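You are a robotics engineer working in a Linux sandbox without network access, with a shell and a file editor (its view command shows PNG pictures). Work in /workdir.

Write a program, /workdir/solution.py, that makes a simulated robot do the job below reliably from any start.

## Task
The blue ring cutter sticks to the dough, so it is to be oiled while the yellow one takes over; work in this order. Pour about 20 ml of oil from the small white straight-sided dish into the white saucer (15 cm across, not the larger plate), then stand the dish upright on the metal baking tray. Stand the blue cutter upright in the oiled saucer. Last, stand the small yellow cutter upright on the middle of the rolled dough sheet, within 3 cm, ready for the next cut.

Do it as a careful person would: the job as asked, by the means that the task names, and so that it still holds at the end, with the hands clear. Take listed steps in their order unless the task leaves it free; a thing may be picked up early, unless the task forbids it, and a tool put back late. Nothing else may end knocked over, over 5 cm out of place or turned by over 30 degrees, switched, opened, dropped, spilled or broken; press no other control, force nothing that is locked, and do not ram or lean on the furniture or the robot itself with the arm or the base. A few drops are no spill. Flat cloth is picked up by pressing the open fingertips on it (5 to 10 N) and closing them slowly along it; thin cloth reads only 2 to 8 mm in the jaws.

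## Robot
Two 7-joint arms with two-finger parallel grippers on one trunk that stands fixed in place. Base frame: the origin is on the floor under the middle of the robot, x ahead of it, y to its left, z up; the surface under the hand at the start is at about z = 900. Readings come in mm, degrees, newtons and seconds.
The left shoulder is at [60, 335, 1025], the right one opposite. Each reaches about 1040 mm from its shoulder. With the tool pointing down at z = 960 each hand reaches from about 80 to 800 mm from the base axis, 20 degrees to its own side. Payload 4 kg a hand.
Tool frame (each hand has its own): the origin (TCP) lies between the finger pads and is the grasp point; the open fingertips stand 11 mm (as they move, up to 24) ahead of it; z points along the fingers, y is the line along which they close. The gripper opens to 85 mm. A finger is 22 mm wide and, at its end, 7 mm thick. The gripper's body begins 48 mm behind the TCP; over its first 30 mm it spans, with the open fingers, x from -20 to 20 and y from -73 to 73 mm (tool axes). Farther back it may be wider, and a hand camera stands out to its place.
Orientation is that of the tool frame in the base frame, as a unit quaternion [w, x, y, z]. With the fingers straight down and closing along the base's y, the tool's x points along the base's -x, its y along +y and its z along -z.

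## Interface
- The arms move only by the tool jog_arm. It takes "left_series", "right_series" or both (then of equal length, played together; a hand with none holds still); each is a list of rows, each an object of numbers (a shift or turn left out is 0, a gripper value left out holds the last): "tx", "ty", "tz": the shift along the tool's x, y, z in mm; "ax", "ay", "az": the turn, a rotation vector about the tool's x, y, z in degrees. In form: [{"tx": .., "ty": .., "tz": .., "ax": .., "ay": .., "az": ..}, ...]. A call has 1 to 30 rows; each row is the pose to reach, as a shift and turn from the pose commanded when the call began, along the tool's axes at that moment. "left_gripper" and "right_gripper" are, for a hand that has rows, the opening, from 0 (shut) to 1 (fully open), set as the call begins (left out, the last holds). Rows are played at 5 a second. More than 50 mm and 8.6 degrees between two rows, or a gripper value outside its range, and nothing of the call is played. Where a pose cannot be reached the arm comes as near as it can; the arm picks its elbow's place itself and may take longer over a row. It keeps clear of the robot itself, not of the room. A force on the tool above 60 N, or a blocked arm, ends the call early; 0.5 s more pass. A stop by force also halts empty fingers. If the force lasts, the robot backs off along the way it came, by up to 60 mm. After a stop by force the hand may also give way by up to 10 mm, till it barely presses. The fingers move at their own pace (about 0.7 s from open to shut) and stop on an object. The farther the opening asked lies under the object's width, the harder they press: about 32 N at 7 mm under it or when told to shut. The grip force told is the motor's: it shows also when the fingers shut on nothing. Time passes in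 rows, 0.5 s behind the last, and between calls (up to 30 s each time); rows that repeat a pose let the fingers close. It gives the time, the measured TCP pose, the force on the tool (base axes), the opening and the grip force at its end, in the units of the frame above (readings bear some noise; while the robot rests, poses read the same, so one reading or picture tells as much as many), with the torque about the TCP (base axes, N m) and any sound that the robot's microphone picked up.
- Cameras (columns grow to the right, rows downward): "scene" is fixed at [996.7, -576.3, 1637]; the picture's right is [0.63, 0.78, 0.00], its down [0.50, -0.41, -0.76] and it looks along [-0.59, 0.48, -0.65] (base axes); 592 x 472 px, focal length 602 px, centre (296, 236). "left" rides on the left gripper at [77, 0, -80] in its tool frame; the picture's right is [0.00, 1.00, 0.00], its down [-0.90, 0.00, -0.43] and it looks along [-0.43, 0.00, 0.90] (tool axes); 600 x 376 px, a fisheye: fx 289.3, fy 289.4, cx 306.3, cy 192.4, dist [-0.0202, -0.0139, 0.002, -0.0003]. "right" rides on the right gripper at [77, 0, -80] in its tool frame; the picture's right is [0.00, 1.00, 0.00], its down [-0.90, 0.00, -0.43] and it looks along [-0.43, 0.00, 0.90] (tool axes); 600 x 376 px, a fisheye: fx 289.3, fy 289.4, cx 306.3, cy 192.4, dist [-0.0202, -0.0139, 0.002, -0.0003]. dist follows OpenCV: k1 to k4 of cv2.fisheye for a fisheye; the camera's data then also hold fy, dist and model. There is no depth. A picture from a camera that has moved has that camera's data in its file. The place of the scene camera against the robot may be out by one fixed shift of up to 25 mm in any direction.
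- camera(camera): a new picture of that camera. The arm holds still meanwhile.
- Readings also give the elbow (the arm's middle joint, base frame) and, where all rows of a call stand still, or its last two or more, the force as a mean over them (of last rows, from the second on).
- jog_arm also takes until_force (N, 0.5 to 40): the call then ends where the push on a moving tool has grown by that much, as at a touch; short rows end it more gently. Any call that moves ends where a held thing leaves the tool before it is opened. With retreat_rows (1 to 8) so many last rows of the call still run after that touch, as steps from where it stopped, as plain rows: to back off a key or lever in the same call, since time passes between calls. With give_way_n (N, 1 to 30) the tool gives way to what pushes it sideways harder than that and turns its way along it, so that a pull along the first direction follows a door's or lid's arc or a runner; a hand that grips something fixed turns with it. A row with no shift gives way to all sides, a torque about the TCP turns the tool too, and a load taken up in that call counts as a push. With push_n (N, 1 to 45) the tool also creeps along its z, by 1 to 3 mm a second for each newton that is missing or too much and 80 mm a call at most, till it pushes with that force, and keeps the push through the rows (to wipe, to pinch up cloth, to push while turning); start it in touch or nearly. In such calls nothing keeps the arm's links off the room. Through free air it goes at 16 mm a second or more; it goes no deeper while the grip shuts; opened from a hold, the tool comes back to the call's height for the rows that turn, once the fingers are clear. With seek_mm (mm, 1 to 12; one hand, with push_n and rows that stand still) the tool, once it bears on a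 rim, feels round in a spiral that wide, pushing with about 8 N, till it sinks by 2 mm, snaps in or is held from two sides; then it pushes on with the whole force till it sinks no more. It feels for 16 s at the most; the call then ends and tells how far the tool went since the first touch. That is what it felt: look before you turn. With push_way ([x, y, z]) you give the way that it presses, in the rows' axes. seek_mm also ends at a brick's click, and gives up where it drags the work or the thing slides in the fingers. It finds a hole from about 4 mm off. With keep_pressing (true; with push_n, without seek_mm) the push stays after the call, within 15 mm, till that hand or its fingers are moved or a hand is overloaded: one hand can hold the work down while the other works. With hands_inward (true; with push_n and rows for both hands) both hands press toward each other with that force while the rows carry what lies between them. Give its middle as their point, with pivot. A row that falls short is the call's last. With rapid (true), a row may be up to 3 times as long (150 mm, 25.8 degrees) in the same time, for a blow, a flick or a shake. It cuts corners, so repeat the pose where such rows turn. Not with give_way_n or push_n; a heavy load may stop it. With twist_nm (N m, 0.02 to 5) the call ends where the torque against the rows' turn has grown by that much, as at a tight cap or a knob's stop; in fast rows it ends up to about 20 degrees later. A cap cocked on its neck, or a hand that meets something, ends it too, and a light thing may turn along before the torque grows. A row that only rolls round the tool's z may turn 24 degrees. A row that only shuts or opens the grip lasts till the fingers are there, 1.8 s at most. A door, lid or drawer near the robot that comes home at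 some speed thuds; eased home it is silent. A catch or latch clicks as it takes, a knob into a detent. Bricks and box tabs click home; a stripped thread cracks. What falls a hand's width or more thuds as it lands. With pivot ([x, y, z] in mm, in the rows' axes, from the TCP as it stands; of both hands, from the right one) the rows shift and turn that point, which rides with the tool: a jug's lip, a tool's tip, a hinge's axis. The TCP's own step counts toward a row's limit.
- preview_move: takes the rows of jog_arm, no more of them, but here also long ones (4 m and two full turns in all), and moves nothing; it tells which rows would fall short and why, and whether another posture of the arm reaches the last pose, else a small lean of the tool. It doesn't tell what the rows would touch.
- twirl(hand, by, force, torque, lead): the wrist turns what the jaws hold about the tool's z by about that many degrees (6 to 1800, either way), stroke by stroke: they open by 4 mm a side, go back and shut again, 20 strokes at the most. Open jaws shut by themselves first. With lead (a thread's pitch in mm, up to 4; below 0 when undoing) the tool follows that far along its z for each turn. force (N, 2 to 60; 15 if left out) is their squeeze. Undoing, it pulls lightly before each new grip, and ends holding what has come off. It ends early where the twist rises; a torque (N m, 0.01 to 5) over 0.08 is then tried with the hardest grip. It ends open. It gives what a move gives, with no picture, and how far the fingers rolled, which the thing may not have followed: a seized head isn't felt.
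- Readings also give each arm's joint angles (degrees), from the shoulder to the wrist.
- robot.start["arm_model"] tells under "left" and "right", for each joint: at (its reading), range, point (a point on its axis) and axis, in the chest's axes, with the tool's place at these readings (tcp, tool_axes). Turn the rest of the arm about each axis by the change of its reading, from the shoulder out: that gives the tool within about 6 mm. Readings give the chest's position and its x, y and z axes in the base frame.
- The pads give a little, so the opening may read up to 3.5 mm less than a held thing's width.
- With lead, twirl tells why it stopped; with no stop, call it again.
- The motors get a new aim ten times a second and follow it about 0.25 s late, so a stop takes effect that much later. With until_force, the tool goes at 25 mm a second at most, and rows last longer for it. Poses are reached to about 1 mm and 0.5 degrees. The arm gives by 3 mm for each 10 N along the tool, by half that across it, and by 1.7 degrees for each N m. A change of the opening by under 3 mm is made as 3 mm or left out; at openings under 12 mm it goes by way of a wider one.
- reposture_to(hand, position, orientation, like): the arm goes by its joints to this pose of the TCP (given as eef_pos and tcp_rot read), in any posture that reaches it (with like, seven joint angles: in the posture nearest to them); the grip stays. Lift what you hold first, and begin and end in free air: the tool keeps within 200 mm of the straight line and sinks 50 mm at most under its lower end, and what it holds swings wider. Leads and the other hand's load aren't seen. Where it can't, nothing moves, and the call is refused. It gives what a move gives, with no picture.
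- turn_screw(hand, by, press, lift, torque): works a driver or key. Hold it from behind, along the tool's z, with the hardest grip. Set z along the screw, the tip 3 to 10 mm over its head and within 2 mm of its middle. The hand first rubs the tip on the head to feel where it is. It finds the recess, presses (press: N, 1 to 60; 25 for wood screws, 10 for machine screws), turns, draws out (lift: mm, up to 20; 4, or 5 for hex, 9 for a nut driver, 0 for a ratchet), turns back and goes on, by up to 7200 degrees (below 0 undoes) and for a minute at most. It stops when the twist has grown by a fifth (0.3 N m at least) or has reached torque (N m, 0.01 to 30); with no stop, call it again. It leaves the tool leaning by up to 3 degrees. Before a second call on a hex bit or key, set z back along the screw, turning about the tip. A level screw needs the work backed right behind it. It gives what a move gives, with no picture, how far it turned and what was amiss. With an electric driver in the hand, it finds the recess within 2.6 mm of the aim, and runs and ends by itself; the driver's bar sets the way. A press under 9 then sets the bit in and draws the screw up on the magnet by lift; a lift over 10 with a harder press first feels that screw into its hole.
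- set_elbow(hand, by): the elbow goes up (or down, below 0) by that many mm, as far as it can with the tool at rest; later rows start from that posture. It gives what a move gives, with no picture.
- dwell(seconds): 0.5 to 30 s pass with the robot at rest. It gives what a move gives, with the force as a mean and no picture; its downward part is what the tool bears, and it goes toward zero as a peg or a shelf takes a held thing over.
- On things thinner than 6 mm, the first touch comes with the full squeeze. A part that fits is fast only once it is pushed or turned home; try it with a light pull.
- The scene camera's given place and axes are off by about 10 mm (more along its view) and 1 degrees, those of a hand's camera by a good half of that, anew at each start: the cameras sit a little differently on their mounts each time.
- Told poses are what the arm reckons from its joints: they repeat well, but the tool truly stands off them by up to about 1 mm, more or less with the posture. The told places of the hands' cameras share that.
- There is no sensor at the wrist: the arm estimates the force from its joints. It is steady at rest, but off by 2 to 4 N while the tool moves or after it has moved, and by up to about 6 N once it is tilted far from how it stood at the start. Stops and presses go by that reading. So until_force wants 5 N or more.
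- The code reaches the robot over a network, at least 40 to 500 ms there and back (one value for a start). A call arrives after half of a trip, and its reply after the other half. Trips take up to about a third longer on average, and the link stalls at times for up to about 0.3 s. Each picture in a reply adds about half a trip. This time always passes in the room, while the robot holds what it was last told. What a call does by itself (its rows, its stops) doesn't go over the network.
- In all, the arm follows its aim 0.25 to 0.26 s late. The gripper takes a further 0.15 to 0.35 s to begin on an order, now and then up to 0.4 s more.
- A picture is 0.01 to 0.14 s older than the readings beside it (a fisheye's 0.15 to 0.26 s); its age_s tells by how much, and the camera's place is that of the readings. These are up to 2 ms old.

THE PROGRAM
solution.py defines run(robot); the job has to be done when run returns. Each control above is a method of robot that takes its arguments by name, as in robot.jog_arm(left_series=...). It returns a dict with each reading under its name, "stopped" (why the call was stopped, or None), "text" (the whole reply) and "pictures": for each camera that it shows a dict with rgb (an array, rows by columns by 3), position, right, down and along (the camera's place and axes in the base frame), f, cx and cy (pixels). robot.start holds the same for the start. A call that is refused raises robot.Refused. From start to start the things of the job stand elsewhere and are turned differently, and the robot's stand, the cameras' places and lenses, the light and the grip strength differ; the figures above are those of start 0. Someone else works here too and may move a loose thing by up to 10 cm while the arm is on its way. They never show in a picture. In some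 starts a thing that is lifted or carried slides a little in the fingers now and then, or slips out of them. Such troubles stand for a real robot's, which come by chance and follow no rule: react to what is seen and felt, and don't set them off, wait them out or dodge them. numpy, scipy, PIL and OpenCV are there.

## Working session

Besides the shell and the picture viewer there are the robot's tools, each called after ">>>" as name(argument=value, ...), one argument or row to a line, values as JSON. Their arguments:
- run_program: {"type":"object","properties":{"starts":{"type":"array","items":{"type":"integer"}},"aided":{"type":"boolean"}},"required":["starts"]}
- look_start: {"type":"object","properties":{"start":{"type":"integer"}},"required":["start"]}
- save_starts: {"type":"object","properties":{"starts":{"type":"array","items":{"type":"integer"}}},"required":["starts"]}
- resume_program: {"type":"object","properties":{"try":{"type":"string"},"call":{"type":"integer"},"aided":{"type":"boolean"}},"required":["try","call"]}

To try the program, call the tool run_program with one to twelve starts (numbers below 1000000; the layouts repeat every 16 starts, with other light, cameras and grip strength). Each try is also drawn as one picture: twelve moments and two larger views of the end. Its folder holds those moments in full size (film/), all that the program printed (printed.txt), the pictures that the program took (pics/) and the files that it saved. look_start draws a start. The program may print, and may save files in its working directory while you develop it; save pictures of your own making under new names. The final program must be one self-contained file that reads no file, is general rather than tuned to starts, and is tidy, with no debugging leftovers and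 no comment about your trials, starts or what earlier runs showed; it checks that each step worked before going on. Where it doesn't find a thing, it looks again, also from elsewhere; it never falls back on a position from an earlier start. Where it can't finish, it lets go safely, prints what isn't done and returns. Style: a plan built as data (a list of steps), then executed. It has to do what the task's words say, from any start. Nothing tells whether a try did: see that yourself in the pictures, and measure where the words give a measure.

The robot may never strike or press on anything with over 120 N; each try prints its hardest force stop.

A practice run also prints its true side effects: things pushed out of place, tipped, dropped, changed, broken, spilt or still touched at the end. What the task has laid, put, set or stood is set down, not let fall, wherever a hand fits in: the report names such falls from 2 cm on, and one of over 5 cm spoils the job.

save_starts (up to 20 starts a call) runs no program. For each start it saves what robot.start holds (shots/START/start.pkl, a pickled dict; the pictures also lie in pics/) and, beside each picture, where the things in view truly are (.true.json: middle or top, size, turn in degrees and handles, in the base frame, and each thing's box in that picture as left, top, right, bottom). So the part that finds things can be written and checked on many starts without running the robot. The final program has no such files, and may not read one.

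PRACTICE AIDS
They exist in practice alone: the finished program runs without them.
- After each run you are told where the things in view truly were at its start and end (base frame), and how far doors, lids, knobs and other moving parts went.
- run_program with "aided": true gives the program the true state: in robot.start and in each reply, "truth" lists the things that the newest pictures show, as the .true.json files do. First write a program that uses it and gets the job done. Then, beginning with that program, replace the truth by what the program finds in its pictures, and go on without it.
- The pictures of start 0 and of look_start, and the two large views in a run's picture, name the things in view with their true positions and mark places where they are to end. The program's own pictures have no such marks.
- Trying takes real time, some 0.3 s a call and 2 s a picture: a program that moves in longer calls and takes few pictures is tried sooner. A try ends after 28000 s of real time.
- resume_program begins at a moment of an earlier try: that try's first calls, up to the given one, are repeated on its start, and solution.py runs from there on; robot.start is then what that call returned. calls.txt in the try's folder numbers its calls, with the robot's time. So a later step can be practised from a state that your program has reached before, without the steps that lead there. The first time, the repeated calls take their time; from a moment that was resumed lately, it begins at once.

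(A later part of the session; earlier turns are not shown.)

```bash
cd /workdir; ls; ls dev runs; wc -l dev/*.py; cat dev/base.py
```

```text
dev
mont.py
pics
runs
shots
solution.py
start0
summ.py
dev:
D_007_start5.pkl
D_007_start7.pkl
F5.pkl
base.py
brief.sh
cam.py
cam_007_start5.pkl
cam_007_start7.pkl
cav.py
e1.py
e2.py
e3.py
e4.py
e5.py
fit.py
inhand.py
lev.py
shapes.pkl
shapes.py
show.py
tile.py

runs:
002_start0
003_start0
004_start0
005_start0
006_start0
006_start2
007_start5
007_start7
   59 dev/base.py
   30 dev/cam.py
   50 dev/cav.py
   19 dev/e1.py
   41 dev/e2.py
   23 dev/e3.py
   25 dev/e4.py
   54 dev/e5.py
   54 dev/fit.py
   35 dev/inhand.py
   45 dev/lev.py
   34 dev/shapes.py
   10 dev/show.py
   14 dev/tile.py
  493 total
import numpy as np, cv2, pickle, time
from scipy.spatial.transform import Rotation as Rot
UP=np.array([0.,0,1]); FLIP=np.diag([1.,-1,-1])
def quat_R(q): return Rot.from_quat([q[1],q[2],q[3],q[0]]).as_matrix()
def rv(v): return Rot.from_rotvec(np.radians(np.asarray(v,float))).as_matrix()
def wrap(a): return (a+180)%360-180
def tool(yaw,lean=0.,roll=0.):
    return rv([0,0,yaw])@rv([roll,0,0])@rv([0,-lean,0])@FLIP
def split(R):
    q=Rot.from_matrix(R@FLIP).as_quat(); yaw=np.degrees(2*np.arctan2(q[2],q[3]))
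    return yaw,np.degrees(Rot.from_matrix(rv([0,0,-yaw])@R@FLIP).as_rotvec())
SH={'left':np.array([60,332,1025.]),'right':np.array([60,-332,1025.])}
def bearing(h,p): return np.degrees(np.arctan2(p[1]-SH[h][1],p[0]-SH[h][0]))
def joints(h,p,R):
    z=R[:,2]; w=p-309.5*z-SH[h]; d=np.linalg.norm(w); U,F=421.,314.
    c=(d*d-U*U-F*F)/(2*U*F)
    if abs(c)>=1: return None
    u=w/d; up=UP-u*u[2]; up/=np.linalg.norm(up); a=(d*d+U*U-F*F)/(2*d)
    f=(w-u*a-up*np.sqrt(U*U-a*a))/F
    return np.degrees([np.arccos(c),np.arccos(f@z),np.arctan2(f@R[:,1],f@R[:,0])])
def margin(h,p,R):
    j=joints(h,np.asarray(p,float),R)
    return -90 if j is None else min(j[0]-15,145-j[0],j[1]-10,117-j[1],175-abs(j[2]))
class Bot:
    def __init__(s,robot): s.r=robot; s.last=robot.start; s.log=[('start',robot.start)]; s.verbose=False
    def pose(s,h): return np.array(s.last[h+'_eef_pos'],float),quat_R(s.last[h+'_tcp_rot'])
    def keep(s,rep,tag=''):
        if 'left_eef_pos' in rep: s.last=rep
        else: rep={**s.last,**rep}
        s.log.append((tag,rep)); return rep
    def path(s,h,poses,grip=None,**kw):
        rep=None
        for i in range(0,len(poses),22):
            p0,R0=s.pose(h); rows=[]
            for p,R in poses[i:i+22]:
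                t=R0.T@(p-p0); a=np.degrees(Rot.from_matrix(R0.T@R).as_rotvec())
                rows.append(dict(zip(('tx','ty','tz','ax','ay','az'),map(float,[*t,*a]))))
            a={h+'_series':rows,**kw}
            if grip is not None: a[h+'_gripper']=grip
            rep=s.keep(s.r.jog_arm(**a),'jog')
            if rep['stopped']: print('STOP',rep['stopped']); break
        return rep
    def go(s,h,p=None,R=None,step=40,turn=7.5,grip=None,hold=1,**kw):
        p0,R0=s.pose(h); p=p0 if p is None else np.array(p,float); R=R0 if R is None else R
        y0,t0=split(R0); y1,t1=split(R)
        y0=bearing(h,p0)+wrap(y0-bearing(h,p0)); y1=bearing(h,p)+wrap(y1-bearing(h,p))
        n=int(max(1,np.ceil(np.linalg.norm(p-p0)/step),np.ceil((abs(y1-y0)+np.linalg.norm(t1-t0))/turn)))
        ps=[(p0+(p-p0)*k/n,rv([0,0,y0+(y1-y0)*k/n])@rv(t0+(t1-t0)*k/n)@FLIP) for k in range(1,n+1)]+[(p,R)]*hold
        rep=s.path(h,ps,grip,**kw)
        p1,R1=s.pose(h); e=np.degrees(Rot.from_matrix(R.T@R1).magnitude())
        if s.verbose or np.linalg.norm(p1-p)>3 or e>1.5: print(h,'go',np.round(p,1),'err',np.round(p1-p,1),round(e,2),'q',rep[h+'_joint angles'],'model',np.round(joints(h,p,R) if joints(h,p,R) is not None else 0),'t',rep['clock'])
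        return rep
    def cam(s,c,tag=''): return s.keep(s.r.camera(camera=c),tag)['pictures'][c]
    def save(s): pickle.dump(s.log,open('log.pkl','wb'))
def truth(rep):
    return {x['name']:x for x in rep['truth']}
def aim(target,R,dist,below=-8):
    a=np.radians(25.5+below); ray=np.array([-np.sin(a),0,np.cos(a)])
    return np.asarray(target,float)-R@(np.array([77,0,-80.])+ray*dist)
```

```bash
cd /workdir; cat dev/cam.py dev/fit.py dev/inhand.py dev/cav.py dev/lev.py dev/shapes.py dev/show.py dev/tile.py
```

```text
import numpy as np, cv2
class View:
    def __init__(s,pic):
        s.rgb=np.asarray(pic['rgb']); s.pos=np.array(pic['position'],float)
        A=np.array([pic['right'],pic['down'],pic['along']],float).T
        u,_,v=np.linalg.svd(A); s.A=u@v
        s.f=np.array([pic['f'],pic.get('fy',pic['f'])],float); s.c=np.array([pic['cx'],pic['cy']],float)
        s.k=np.array(pic['dist'],float) if pic.get('model')=='fisheye' else None
    def project(s,P):
        q=(np.asarray(P,float)-s.pos)@s.A
        if s.k is None: return q[...,:2]/q[...,2:]*s.f+s.c
        r=np.hypot(q[...,0],q[...,1]); t=np.arctan2(r,q[...,2]); t2=t*t
        td=t*(1+t2*(s.k[0]+t2*(s.k[1]+t2*(s.k[2]+t2*s.k[3]))))
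        return q[...,:2]*(td/np.maximum(r,1e-9))[...,None]*s.f+s.c
    def rays(s,uv):
        m=(np.asarray(uv,float)-s.c)/s.f
        if s.k is None: d=np.concatenate([m,np.ones(m.shape[:-1]+(1,))],-1)
        else:
            td=np.linalg.norm(m,axis=-1); t=td.copy()
            for _ in range(8):
                t2=t*t; t=td/(1+t2*(s.k[0]+t2*(s.k[1]+t2*(s.k[2]+t2*s.k[3]))))
            d=np.concatenate([m*(np.sin(t)/np.maximum(td,1e-9))[...,None],np.cos(t)[...,None]],-1)
        d=d@s.A.T
        return d/np.linalg.norm(d,axis=-1,keepdims=True)
    def on_plane(s,uv,z):
        d=s.rays(uv); return s.pos+d*((z-s.pos[2])/d[...,2])[...,None]
    def top(s,c,z,half,res):
        g=np.arange(-half,half+res/2,res); X,Y=np.meshgrid(g,g)
        uv=s.project(np.stack([c[0]+Y,c[1]+X,np.full_like(X,z)],-1)).astype(np.float32)
        return cv2.remap(s.rgb,uv[...,0],uv[...,1],cv2.INTER_CUBIC)
import numpy as np, cv2, pickle
from scipy.optimize import least_squares
from scipy.spatial.transform import Rotation as Rot
from scipy.ndimage import map_coordinates, gaussian_filter1d
from cam import View
import copy
def rv(v): return Rot.from_rotvec(np.radians(np.asarray(v,float))).as_matrix()
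def shifted(v,e):
    w=copy.copy(v); w.pos=v.pos+v.A@e[:3]; w.A=v.A@rv(e[3:6]); return w
def feat(v,kind):
    r,g,b=np.moveaxis(v.rgb.astype(np.float32),2,0)
    return {'white':np.minimum(np.minimum(r,g),b),'blue':np.minimum(g,b)-r,'yellow':np.minimum(r,g)-b}[kind]
def rings(prof,N=72):
    a=np.arange(N)*2*np.pi/N
    return np.array([np.stack([r*np.cos(a),r*np.sin(a),np.full(N,z)],-1) for r,z in prof])
def edges(v,img,prof,foot,M=np.eye(3),w=6,inner=False,N=72):
    P=rings(prof,N); uv=v.project(foot+P@M.T)
    t=np.roll(uv,-1,1)-np.roll(uv,1,1); n=np.stack([t[...,1],-t[...,0]],-1); n/=np.linalg.norm(n,axis=-1,keepdims=True)
    n*=np.sign(((uv-uv.mean(1,keepdims=True))*n).sum((1,2)))[:,None,None]
    uv=uv.reshape(-1,2); n=n.reshape(-1,2); idx=np.arange(len(uv))
    keep=((uv@n.T).max(0)-(uv*n).sum(1))<0.05
    uv,n,idx=uv[keep],n[keep],idx[keep]
    if inner: n=-n
    s=np.arange(-w,w+.01,.25); q=uv[:,None]+s[None,:,None]*n[:,None]
    val=map_coordinates(img,[q[...,1],q[...,0]],order=1,cval=np.nan)
    d=-gaussian_filter1d(val,3,axis=1,order=1,mode='nearest')*4
    ok=np.isfinite(d).all(1); d=np.nan_to_num(d)
    k=d[:,1:-1].argmax(1)+1; i=np.arange(len(k)); a,b,c=d[i,k-1],d[i,k],d[i,k+1]
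    off=s[k]+.25*np.clip((a-c)/(2*(a-2*b+c)-1e-9),-1,1)
    ok&=(b>5)&(k>1)&(k<len(s)-2)
    return idx[ok],(uv+off[:,None]*n)[ok],n[ok],b[ok]
def load(run):
    L=pickle.load(open(f'/workdir/runs/{run}/log.pkl','rb')); T={}
    last={}
    for k,(t,r) in enumerate(L):
        last={**last,**r}; L[k]=(t,last)
        for x in r.get('truth',[]): T.setdefault(x['name'],x)
    return L,T
def foot(T,n): return np.array([*T[n]['centre'][:2],T[n]['foot_top_z'][0]])
def calib(L,T,h,verbose=True):
    vs=[View(r['pictures'][h]) for t,r in L if t.startswith(f'saucer|{h}')]
    x=np.r_[np.zeros(6),foot(T,'saucer'),75,0]
    for w in (14,6,3):
        obs=[edges(shifted(v,x),feat(v,'white'),[(x[9],19)],x[6:9],w=w) for v in vs]
        def res(x): 
            P=rings([(x[9],19)]).reshape(-1,3)+x[6:9]
            return np.concatenate([((shifted(v,x).project(P[i])-e)*n).sum(1)+x[10] for v,(i,e,n,_) in zip(vs,obs)]+[x[:3]/4,x[3:6]/.5])
        s=least_squares(res,x,loss='soft_l1',f_scale=.5); x=s.x
    if verbose: print(h,len(vs),'cam',np.round(x[:6],2),'foot-true',np.round(x[6:9]-foot(T,'saucer'),2),'R,bias',np.round(x[9:],2),'rms',np.round(np.std(s.fun),3))
    return x
if __name__=='__main__':
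    for run in ('006_start0','006_start2'):
        L,T=load(run)
        for h in ('left','right'): calib(L,T,h)
from fit import *
OUT=[(45.,44.8),(43.,2.)]; INN=[(40.55,45.)]
def quat_R(q): return Rot.from_quat([q[1],q[2],q[3],q[0]]).as_matrix()
def fit_dish(v,ft,M,ws=(10,6,3,3),free=5):
    img=feat(v,'white'); x=np.zeros(5)
    def pose(x): return ft+M@x[:3]+M@[0,0,35]-M@rv([x[3],x[4],0])@[0,0,35],M@rv([x[3],x[4],0])
    for w in ws:
        f,A=pose(x); obs=[(rings(p,120).reshape(-1,3),)+edges(v,img,p,f,A,w,inn,120) for p,inn in ((OUT,0),(INN,1))]
        def res(x):
            f,A=pose(x); r=np.concatenate([((v.project(f+P[i]@A.T)-e)*n).sum(1) for P,i,e,n,s in obs]); s=np.concatenate([o[4] for o in obs])
            return np.r_[np.clip(s/25,0,1)*r/(1+(r/(w/5))**2)**.35,x[:3]/8,x[3:]/(4 if free==5 else .01)]
        s=least_squares(res,x); x=s.x
    return *pose(x),np.std(s.fun),len(s.fun)
def frames(run,cam,h='left'):
    L,T=load(run); out=[]
    for t,r in L:
        if h in r['pictures'] and (t in('closed','lifted','over','after') or t[:1]=='L'):
            v=shifted(View(r['pictures'][h]),cam); p=np.array(r[h+'_eef_pos']); R=quat_R(r[h+'_tcp_rot'])
            if not out: rel=(np.array([0,45,42.]),rv([3.7,0,0])@np.diag([1.,-1,-1]))
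            f,M,rms,n=fit_dish(v,p+R@rel[0],R@rel[1]); rel=(R.T@(f-p),R.T@M)
            tr={x['name']:x for x in r['truth']}.get('oil dish')
            print(t,'centre',np.round(f+23*M[:,2],1),tr['centre'],'tilt',np.round(np.degrees(np.arccos(M[2,2])),1),tr['tilt'],'rel',np.round(rel[0],1),np.round(np.degrees(rel[1][:2,2]),1),round(rms,2),n)
            out.append((t,v,f,M))
    return out
if __name__=='__main__':
    from tile import tile
    c=pickle.load(open('shapes.pkl','rb'))[0][0]
    F=frames('005_start0',c); pickle.dump(F,open('F5.pkl','wb')); ims=[]
    for t,v,f,M in F:
        if t in ('over','L20','L43','L55'):
            u=np.array([405,230.]); s=110; K=450/s
            im=cv2.resize(cv2.getRectSubPix(v.rgb,(2*s,2*s),tuple(u)),(900,900),interpolation=cv2.INTER_CUBIC)[...,::-1].copy()
            for q in v.project(rings(OUT+INN).reshape(-1,3)@M.T+f): cv2.circle(im,tuple(np.round((q-u)*K+449.5).astype(int)),1,(0,0,255),-1)
            ims.append(im)
    tile(ims,2,'/tmp/t.png',.8)
from inhand import *
from tile import tile
F=pickle.load(open('F5.pkl','rb'))
def chroma(v):
    x=cv2.GaussianBlur(v.rgb.astype(np.float32),(0,0),.7)+8
    return np.log((x[...,0]+x[...,1])/2/x[...,2])
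def cast(v,f,M,uv,c):
    o=M.T@(v.pos-f); d=v.rays(uv)@M
    z0,r0,k=c[:3]
    a=d[:,0]**2+d[:,1]**2-k*k*d[:,2]**2; R0=r0+k*(o[2]-z0)
    b=o[0]*d[:,0]+o[1]*d[:,1]-k*d[:,2]*R0; cc=o[0]**2+o[1]**2-R0**2
    t=(-b+np.sqrt(np.maximum(b*b-a*cc,0)))/a; tf=(z0-o[2])/d[:,2]
    return o+d*np.minimum(t,tf)[:,None], tf<t
def vol(level,up,c):
    z0,r0,k=c[:3]; z=np.linspace(z0,45,400); z=(z[1:]+z[:-1])/2; r=r0+k*(z-z0); r=np.where(z>36,np.maximum(r,40),r)
    s=np.clip((level-z*up[2])/max(np.hypot(*up[:2]),1e-3)/r,-1,1)
    return (r*r*(np.pi-np.arccos(s)+s*np.sqrt(1-s*s))).sum()*(45-z0)/399/1000
def boundary(v,f,M,thr=.10):
    ch=chroma(v); K=4
    big=cv2.resize(ch[140:320,300:510],None,fx=K,fy=K,interpolation=cv2.INTER_CUBIC)
    m=(big>thr-.04).astype(np.uint8); cs,_=cv2.findContours(m,cv2.RETR_EXTERNAL,cv2.CHAIN_APPROX_NONE)
    u0=(v.project(f+M@[0,0,12])-[300,140])*K
    cs=max(cs,key=lambda c:cv2.contourArea(c)*(np.linalg.norm(c.mean((0,1))-u0)<70*K))[:,0]
    uv=(cs[::4]+.5)/K-.5+[300,140]
    o=M.T@(v.pos-f); d=v.rays(uv)@M; q=o+d*((45-o[2])/d[:,2])[:,None]
    return uv[(np.hypot(q[:,0],q[:,1])<38.5)&(uv[:,0]>366)]
if __name__=='__main__':
    fr=[(t,v,f,M,boundary(v,f,M)) for t,v,f,M in F if t[0]=='L' and t!='L46']
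    c=np.array([9,36.5,.05]); lev=np.array([np.median(cast(v,f,M,uv,c)[0]@M[2]) for t,v,f,M,uv in fr])
    def res(x,wv):
        o=[]
        for (t,v,f,M,uv),l in zip(fr,x[3:]):
            P,fl=cast(v,f,M,uv,x); r=(P@M[2]-l)*(P[:,2]<33); o.append(r/(1+(r/.5)**2)**.4)
        V=np.array([vol(l,M[2],x) for (t,v,f,M,uv),l in zip(fr,x[3:])])
        return np.concatenate(o+[(V[:6]-V[:6].mean())*wv])
    for wv in (0,3):
        s=least_squares(res,np.r_[c,lev],args=(wv,)); x=s.x; print(np.round(x[:3],3),np.std(s.fun))
        for (t,v,f,M,uv),l in zip(fr,x[3:]):
            P,fl=cast(v,f,M,uv,x); h=P@M[2]; lip=45.5*M[2,2]-41*np.hypot(*M[2,:2])
            print(t,'V',round(vol(l,M[2],x),1),'floor',round(np.median(h[fl])-l,2),'wall',round(np.median(h[~fl&(P[:,2]<33)])-l,2),'over lip',round(l-lip,2))
    for t,v,f,M in F:
        if t[0]!='L':
            uv=boundary(v,f,M); P,fl=cast(v,f,M,uv,x); l=np.median(P@M[2]); print(t,round(l,2),round(vol(l,M[2],x),1))
    ims=[]
    for (t,v,f,M,uv),l in list(zip(fr,x[3:]))[::2]:
        im=cv2.resize(v.rgb[150:310,340:510],None,fx=3,fy=3,interpolation=cv2.INTER_CUBIC)[...,::-1].copy()
        r=cast(v,f,M,uv,x)[0]@M[2]-l
        for q,e in zip(uv,r): cv2.circle(im,tuple(np.round((q-[340,150]+.5)*3-.5).astype(int)),1,(0,0,255) if e>.4 else (255,0,0) if e<-.4 else (0,255,0),-1)
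        ims.append(im)
    tile(ims,3,'/tmp/t.png')
from inhand import *
from tile import tile
SAU=[(74.8,19.3)]
def calib2(L,T,h):
    D=[(t.split('|')[0],int(t.split('|')[3]),View(r['pictures'][h]),{x['name']:x for x in r['truth']}) for t,r in L if t.count('|')==3]
    D=[(n,s,v,feat(v,'white'),foot(tr,n)) for n,s,v,tr in D]
    x=np.zeros(6+10)
    key=lambda n,s: 6 if n=='saucer' else 8+2*s
    for w in (14,7,4,3):
        obs=[]
        for n,s,v,im,f in D:
            for prof,inn in ([(SAU,0)] if n=='saucer' else [(OUT,0),(INN,1)]):
                if inn and w>5: continue
                k=key(n,s); obs.append((v,k,f,rings(prof).reshape(-1,3))+edges(shifted(v,x),im,prof,f+[*x[k:k+2],0],w=w,inner=inn))
        def res(x):
            r=np.concatenate([((shifted(v,x).project(P[i]+f+[*x[k:k+2],0])-e)*n).sum(1) for v,k,f,P,i,e,n,s in obs]); s=np.concatenate([o[-1] for o in obs])
            return np.r_[np.clip(s/25,0,1)*r/(1+(r/(w/5))**2)**.35,x[:3]/1,x[3:6]/.15,x[6:]/.3]
        s=least_squares(res,x,max_nfev=10); x=s.x
    print('cam',np.round(x,2),np.std(s.fun))
    return x[:6],[(n,s,shifted(v,x),f+[*x[key(n,s):key(n,s)+2],0]) for n,s,v,im,f in D]
def own(v,f,prof):
    x=np.zeros(3)
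    for w in (3,2):
        i,e,n,s=edges(v,feat(v,'white'),prof,f+x,w=w); P=rings(prof).reshape(-1,3)[i]
        x=least_squares(lambda x:((v.project(P+f+x)-e)*n).sum(1),x,loss='cauchy',f_scale=.4).x
    return f+x
def oilring(views,x0,n):
    x=np.array(x0,float)
    for w in (7,4,3):
        obs=[]
        for v,f in views:
            i,e,nn,s=edges(v,-np.log(feat(v,'white')+15)*100,[tuple(x)],f,w=w,N=120)
            o=v.pos-f; d=v.rays(e); q=o+d*((45-o[2])/d[:,2])[:,None]; k=(np.hypot(q[:,0],q[:,1])<38.5)|(n=='saucer')
            obs.append((v,f,i[k],e[k],nn[k]))
        res=lambda x:np.concatenate([((v.project(rings([x],120)[0][i]+f)-e)*nn).sum(1) for v,f,i,e,nn in obs])
        s=least_squares(res,x,loss='cauchy',f_scale=.4); x=s.x
    return np.round(x,2),round(float(np.median(abs(s.fun))),2)
if __name__=='__main__':
  for run in ('007_start5','007_start7'):
    L,T=load(run); cam,D=calib2(L,T,'left'); pickle.dump(cam,open(f'cam_{run}.pkl','wb'))
    D=[(n,s,v,own(v,f,SAU if n=='saucer' else OUT)) for n,s,v,f in D]
    for st in range(4):
        print(st,'dish',oilring([(v,f) for n,s,v,f in D if n!='saucer' and s==st],(37,[16,13,11,9][st]),'dish'),
          'saucer',oilring([(v,f) for n,s,v,f in D if n=='saucer' and s==st],([31,38,46,50][st],[9,11,13,13][st]),'saucer'))
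    pickle.dump(D,open(f'D_{run}.pkl','wb'))
from fit import *
runs=('006_start0','006_start2')
S={'saucer':([(74.8,19.3)],'white'),'oil dish':([(44.5,44),(40,3)],'white'),'inner':([(40,45)],'white'),
   'small dough cutter':([(21.5,33.5),(23.5,17),(21.5,0.5)],'yellow'),'round dough cutter':([(28.5,33.5),(30.5,17),(28.5,.5)],'blue')}
names=list(S); shape0=np.concatenate([np.ravel(S[n][0]) for n in names]); ofs=np.cumsum([0]+[2*len(S[n][0]) for n in names])
data=[]; feet=[]; fi={}
for ri,run in enumerate(runs):
    L,T=load(run)
    for n in names:
        if n!='inner': fi[ri,n]=len(feet); feet.append(foot(T,n))
    fi[ri,'inner']=fi[ri,'oil dish']
    for t,r in L:
        if '|' in t and t.split('|')[0] in S:
            n,h,k=t.split('|'); v=View(r['pictures'][h])
            for m in ([n,'inner'] if n=='oil dish' else [n]): data.append((ri,m,2*ri+(h=='right'),v,feat(v,S[m][1])))
feet=np.array(feet)
cams=[]
for run in runs:
    L,T=load(run)
    for h in ('left','right'): cams.append(calib(L,T,h,False)[:6]*[1,1,.7,1,1,1])
x=np.r_[np.ravel(cams),shape0,np.zeros(2*len(feet))]
def un(x): return x[:24].reshape(4,6),{n:x[24+ofs[i]:24+ofs[i+1]].reshape(-1,2) for i,n in enumerate(names)},feet+np.c_[x[24+ofs[-1]:].reshape(-1,2),np.zeros(len(feet))]
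for w in (10,6,4,3,3):
    c,sh,f=un(x)
    obs=[edges(shifted(v,c[ci]),im,sh[n],f[fi[ri,n]],w=w,inner=n=='inner') for ri,n,ci,v,im in data]
    def res(x):
        c,sh,f=un(x); o=[]
        for (ri,n,ci,v,im),(i,e,nn,st) in zip(data,obs):
            r=((shifted(v,c[ci]).project(rings(sh[n]).reshape(-1,3)[i]+f[fi[ri,n]])-e)*nn).sum(1); o.append(np.clip(st/30,0,1)*r/(1+(r/.7)**2)**.3*(1 if n in ('saucer','oil dish') else .3))
        pri=(x[24:24+ofs[-1]]-shape0)/1.; pri[:2]*=300
        return np.concatenate(o+[c[:,:3].ravel()/4,c[:,3:].ravel()/.5,pri,x[24+ofs[-1]:]/.3])
    s=least_squares(res,x,max_nfev=15); x=s.x
c,sh,f=un(x); print(np.round(c,2)); print({k:np.round(v,2).tolist() for k,v in sh.items()}); print(np.round(f-feet,1)); print(np.std(s.fun))
pickle.dump((c,sh,f,fi),open('shapes.pkl','wb'))
import sys,pickle; sys.path.insert(0,'/workdir/dev')
from tile import tile
run,cols,sc=sys.argv[1],int(sys.argv[2]),float(sys.argv[3])
L=pickle.load(open(f'/workdir/runs/{run}/log.pkl','rb'))
ims=[];lab=[]
for n in sys.argv[4:]:
    for t,r in L:
        for c,p in r['pictures'].items():
            if n in (t,t+':'+c): ims.append(p['rgb'][...,::-1].copy()); lab.append(t+':'+c)
tile(ims,cols,'/tmp/t.png',sc,lab)
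import sys,cv2,numpy as np,os
def tile(ims,cols,out,scale=1.0,labels=None):
    ims=[cv2.resize(i,None,fx=scale,fy=scale,interpolation=cv2.INTER_CUBIC if scale>1 else cv2.INTER_AREA) for i in ims]
    h=max(i.shape[0] for i in ims); w=max(i.shape[1] for i in ims)
    rows=(len(ims)+cols-1)//cols
    o=np.zeros((rows*h,cols*w,3),np.uint8)
    for k,i in enumerate(ims):
        y,x=k//cols*h,k%cols*w
        o[y:y+i.shape[0],x:x+i.shape[1]]=i
        if labels: cv2.putText(o,str(labels[k]),(x+4,y+14),0,0.45,(0,255,255),1)
    cv2.imwrite(out,o)
if __name__=='__main__':
    cols=int(sys.argv[1]); sc=float(sys.argv[2]); fs=sys.argv[3:]
    tile([cv2.imread(f) for f in fs],cols,'/tmp/t.png',sc,[os.path.basename(f) for f in fs])
```

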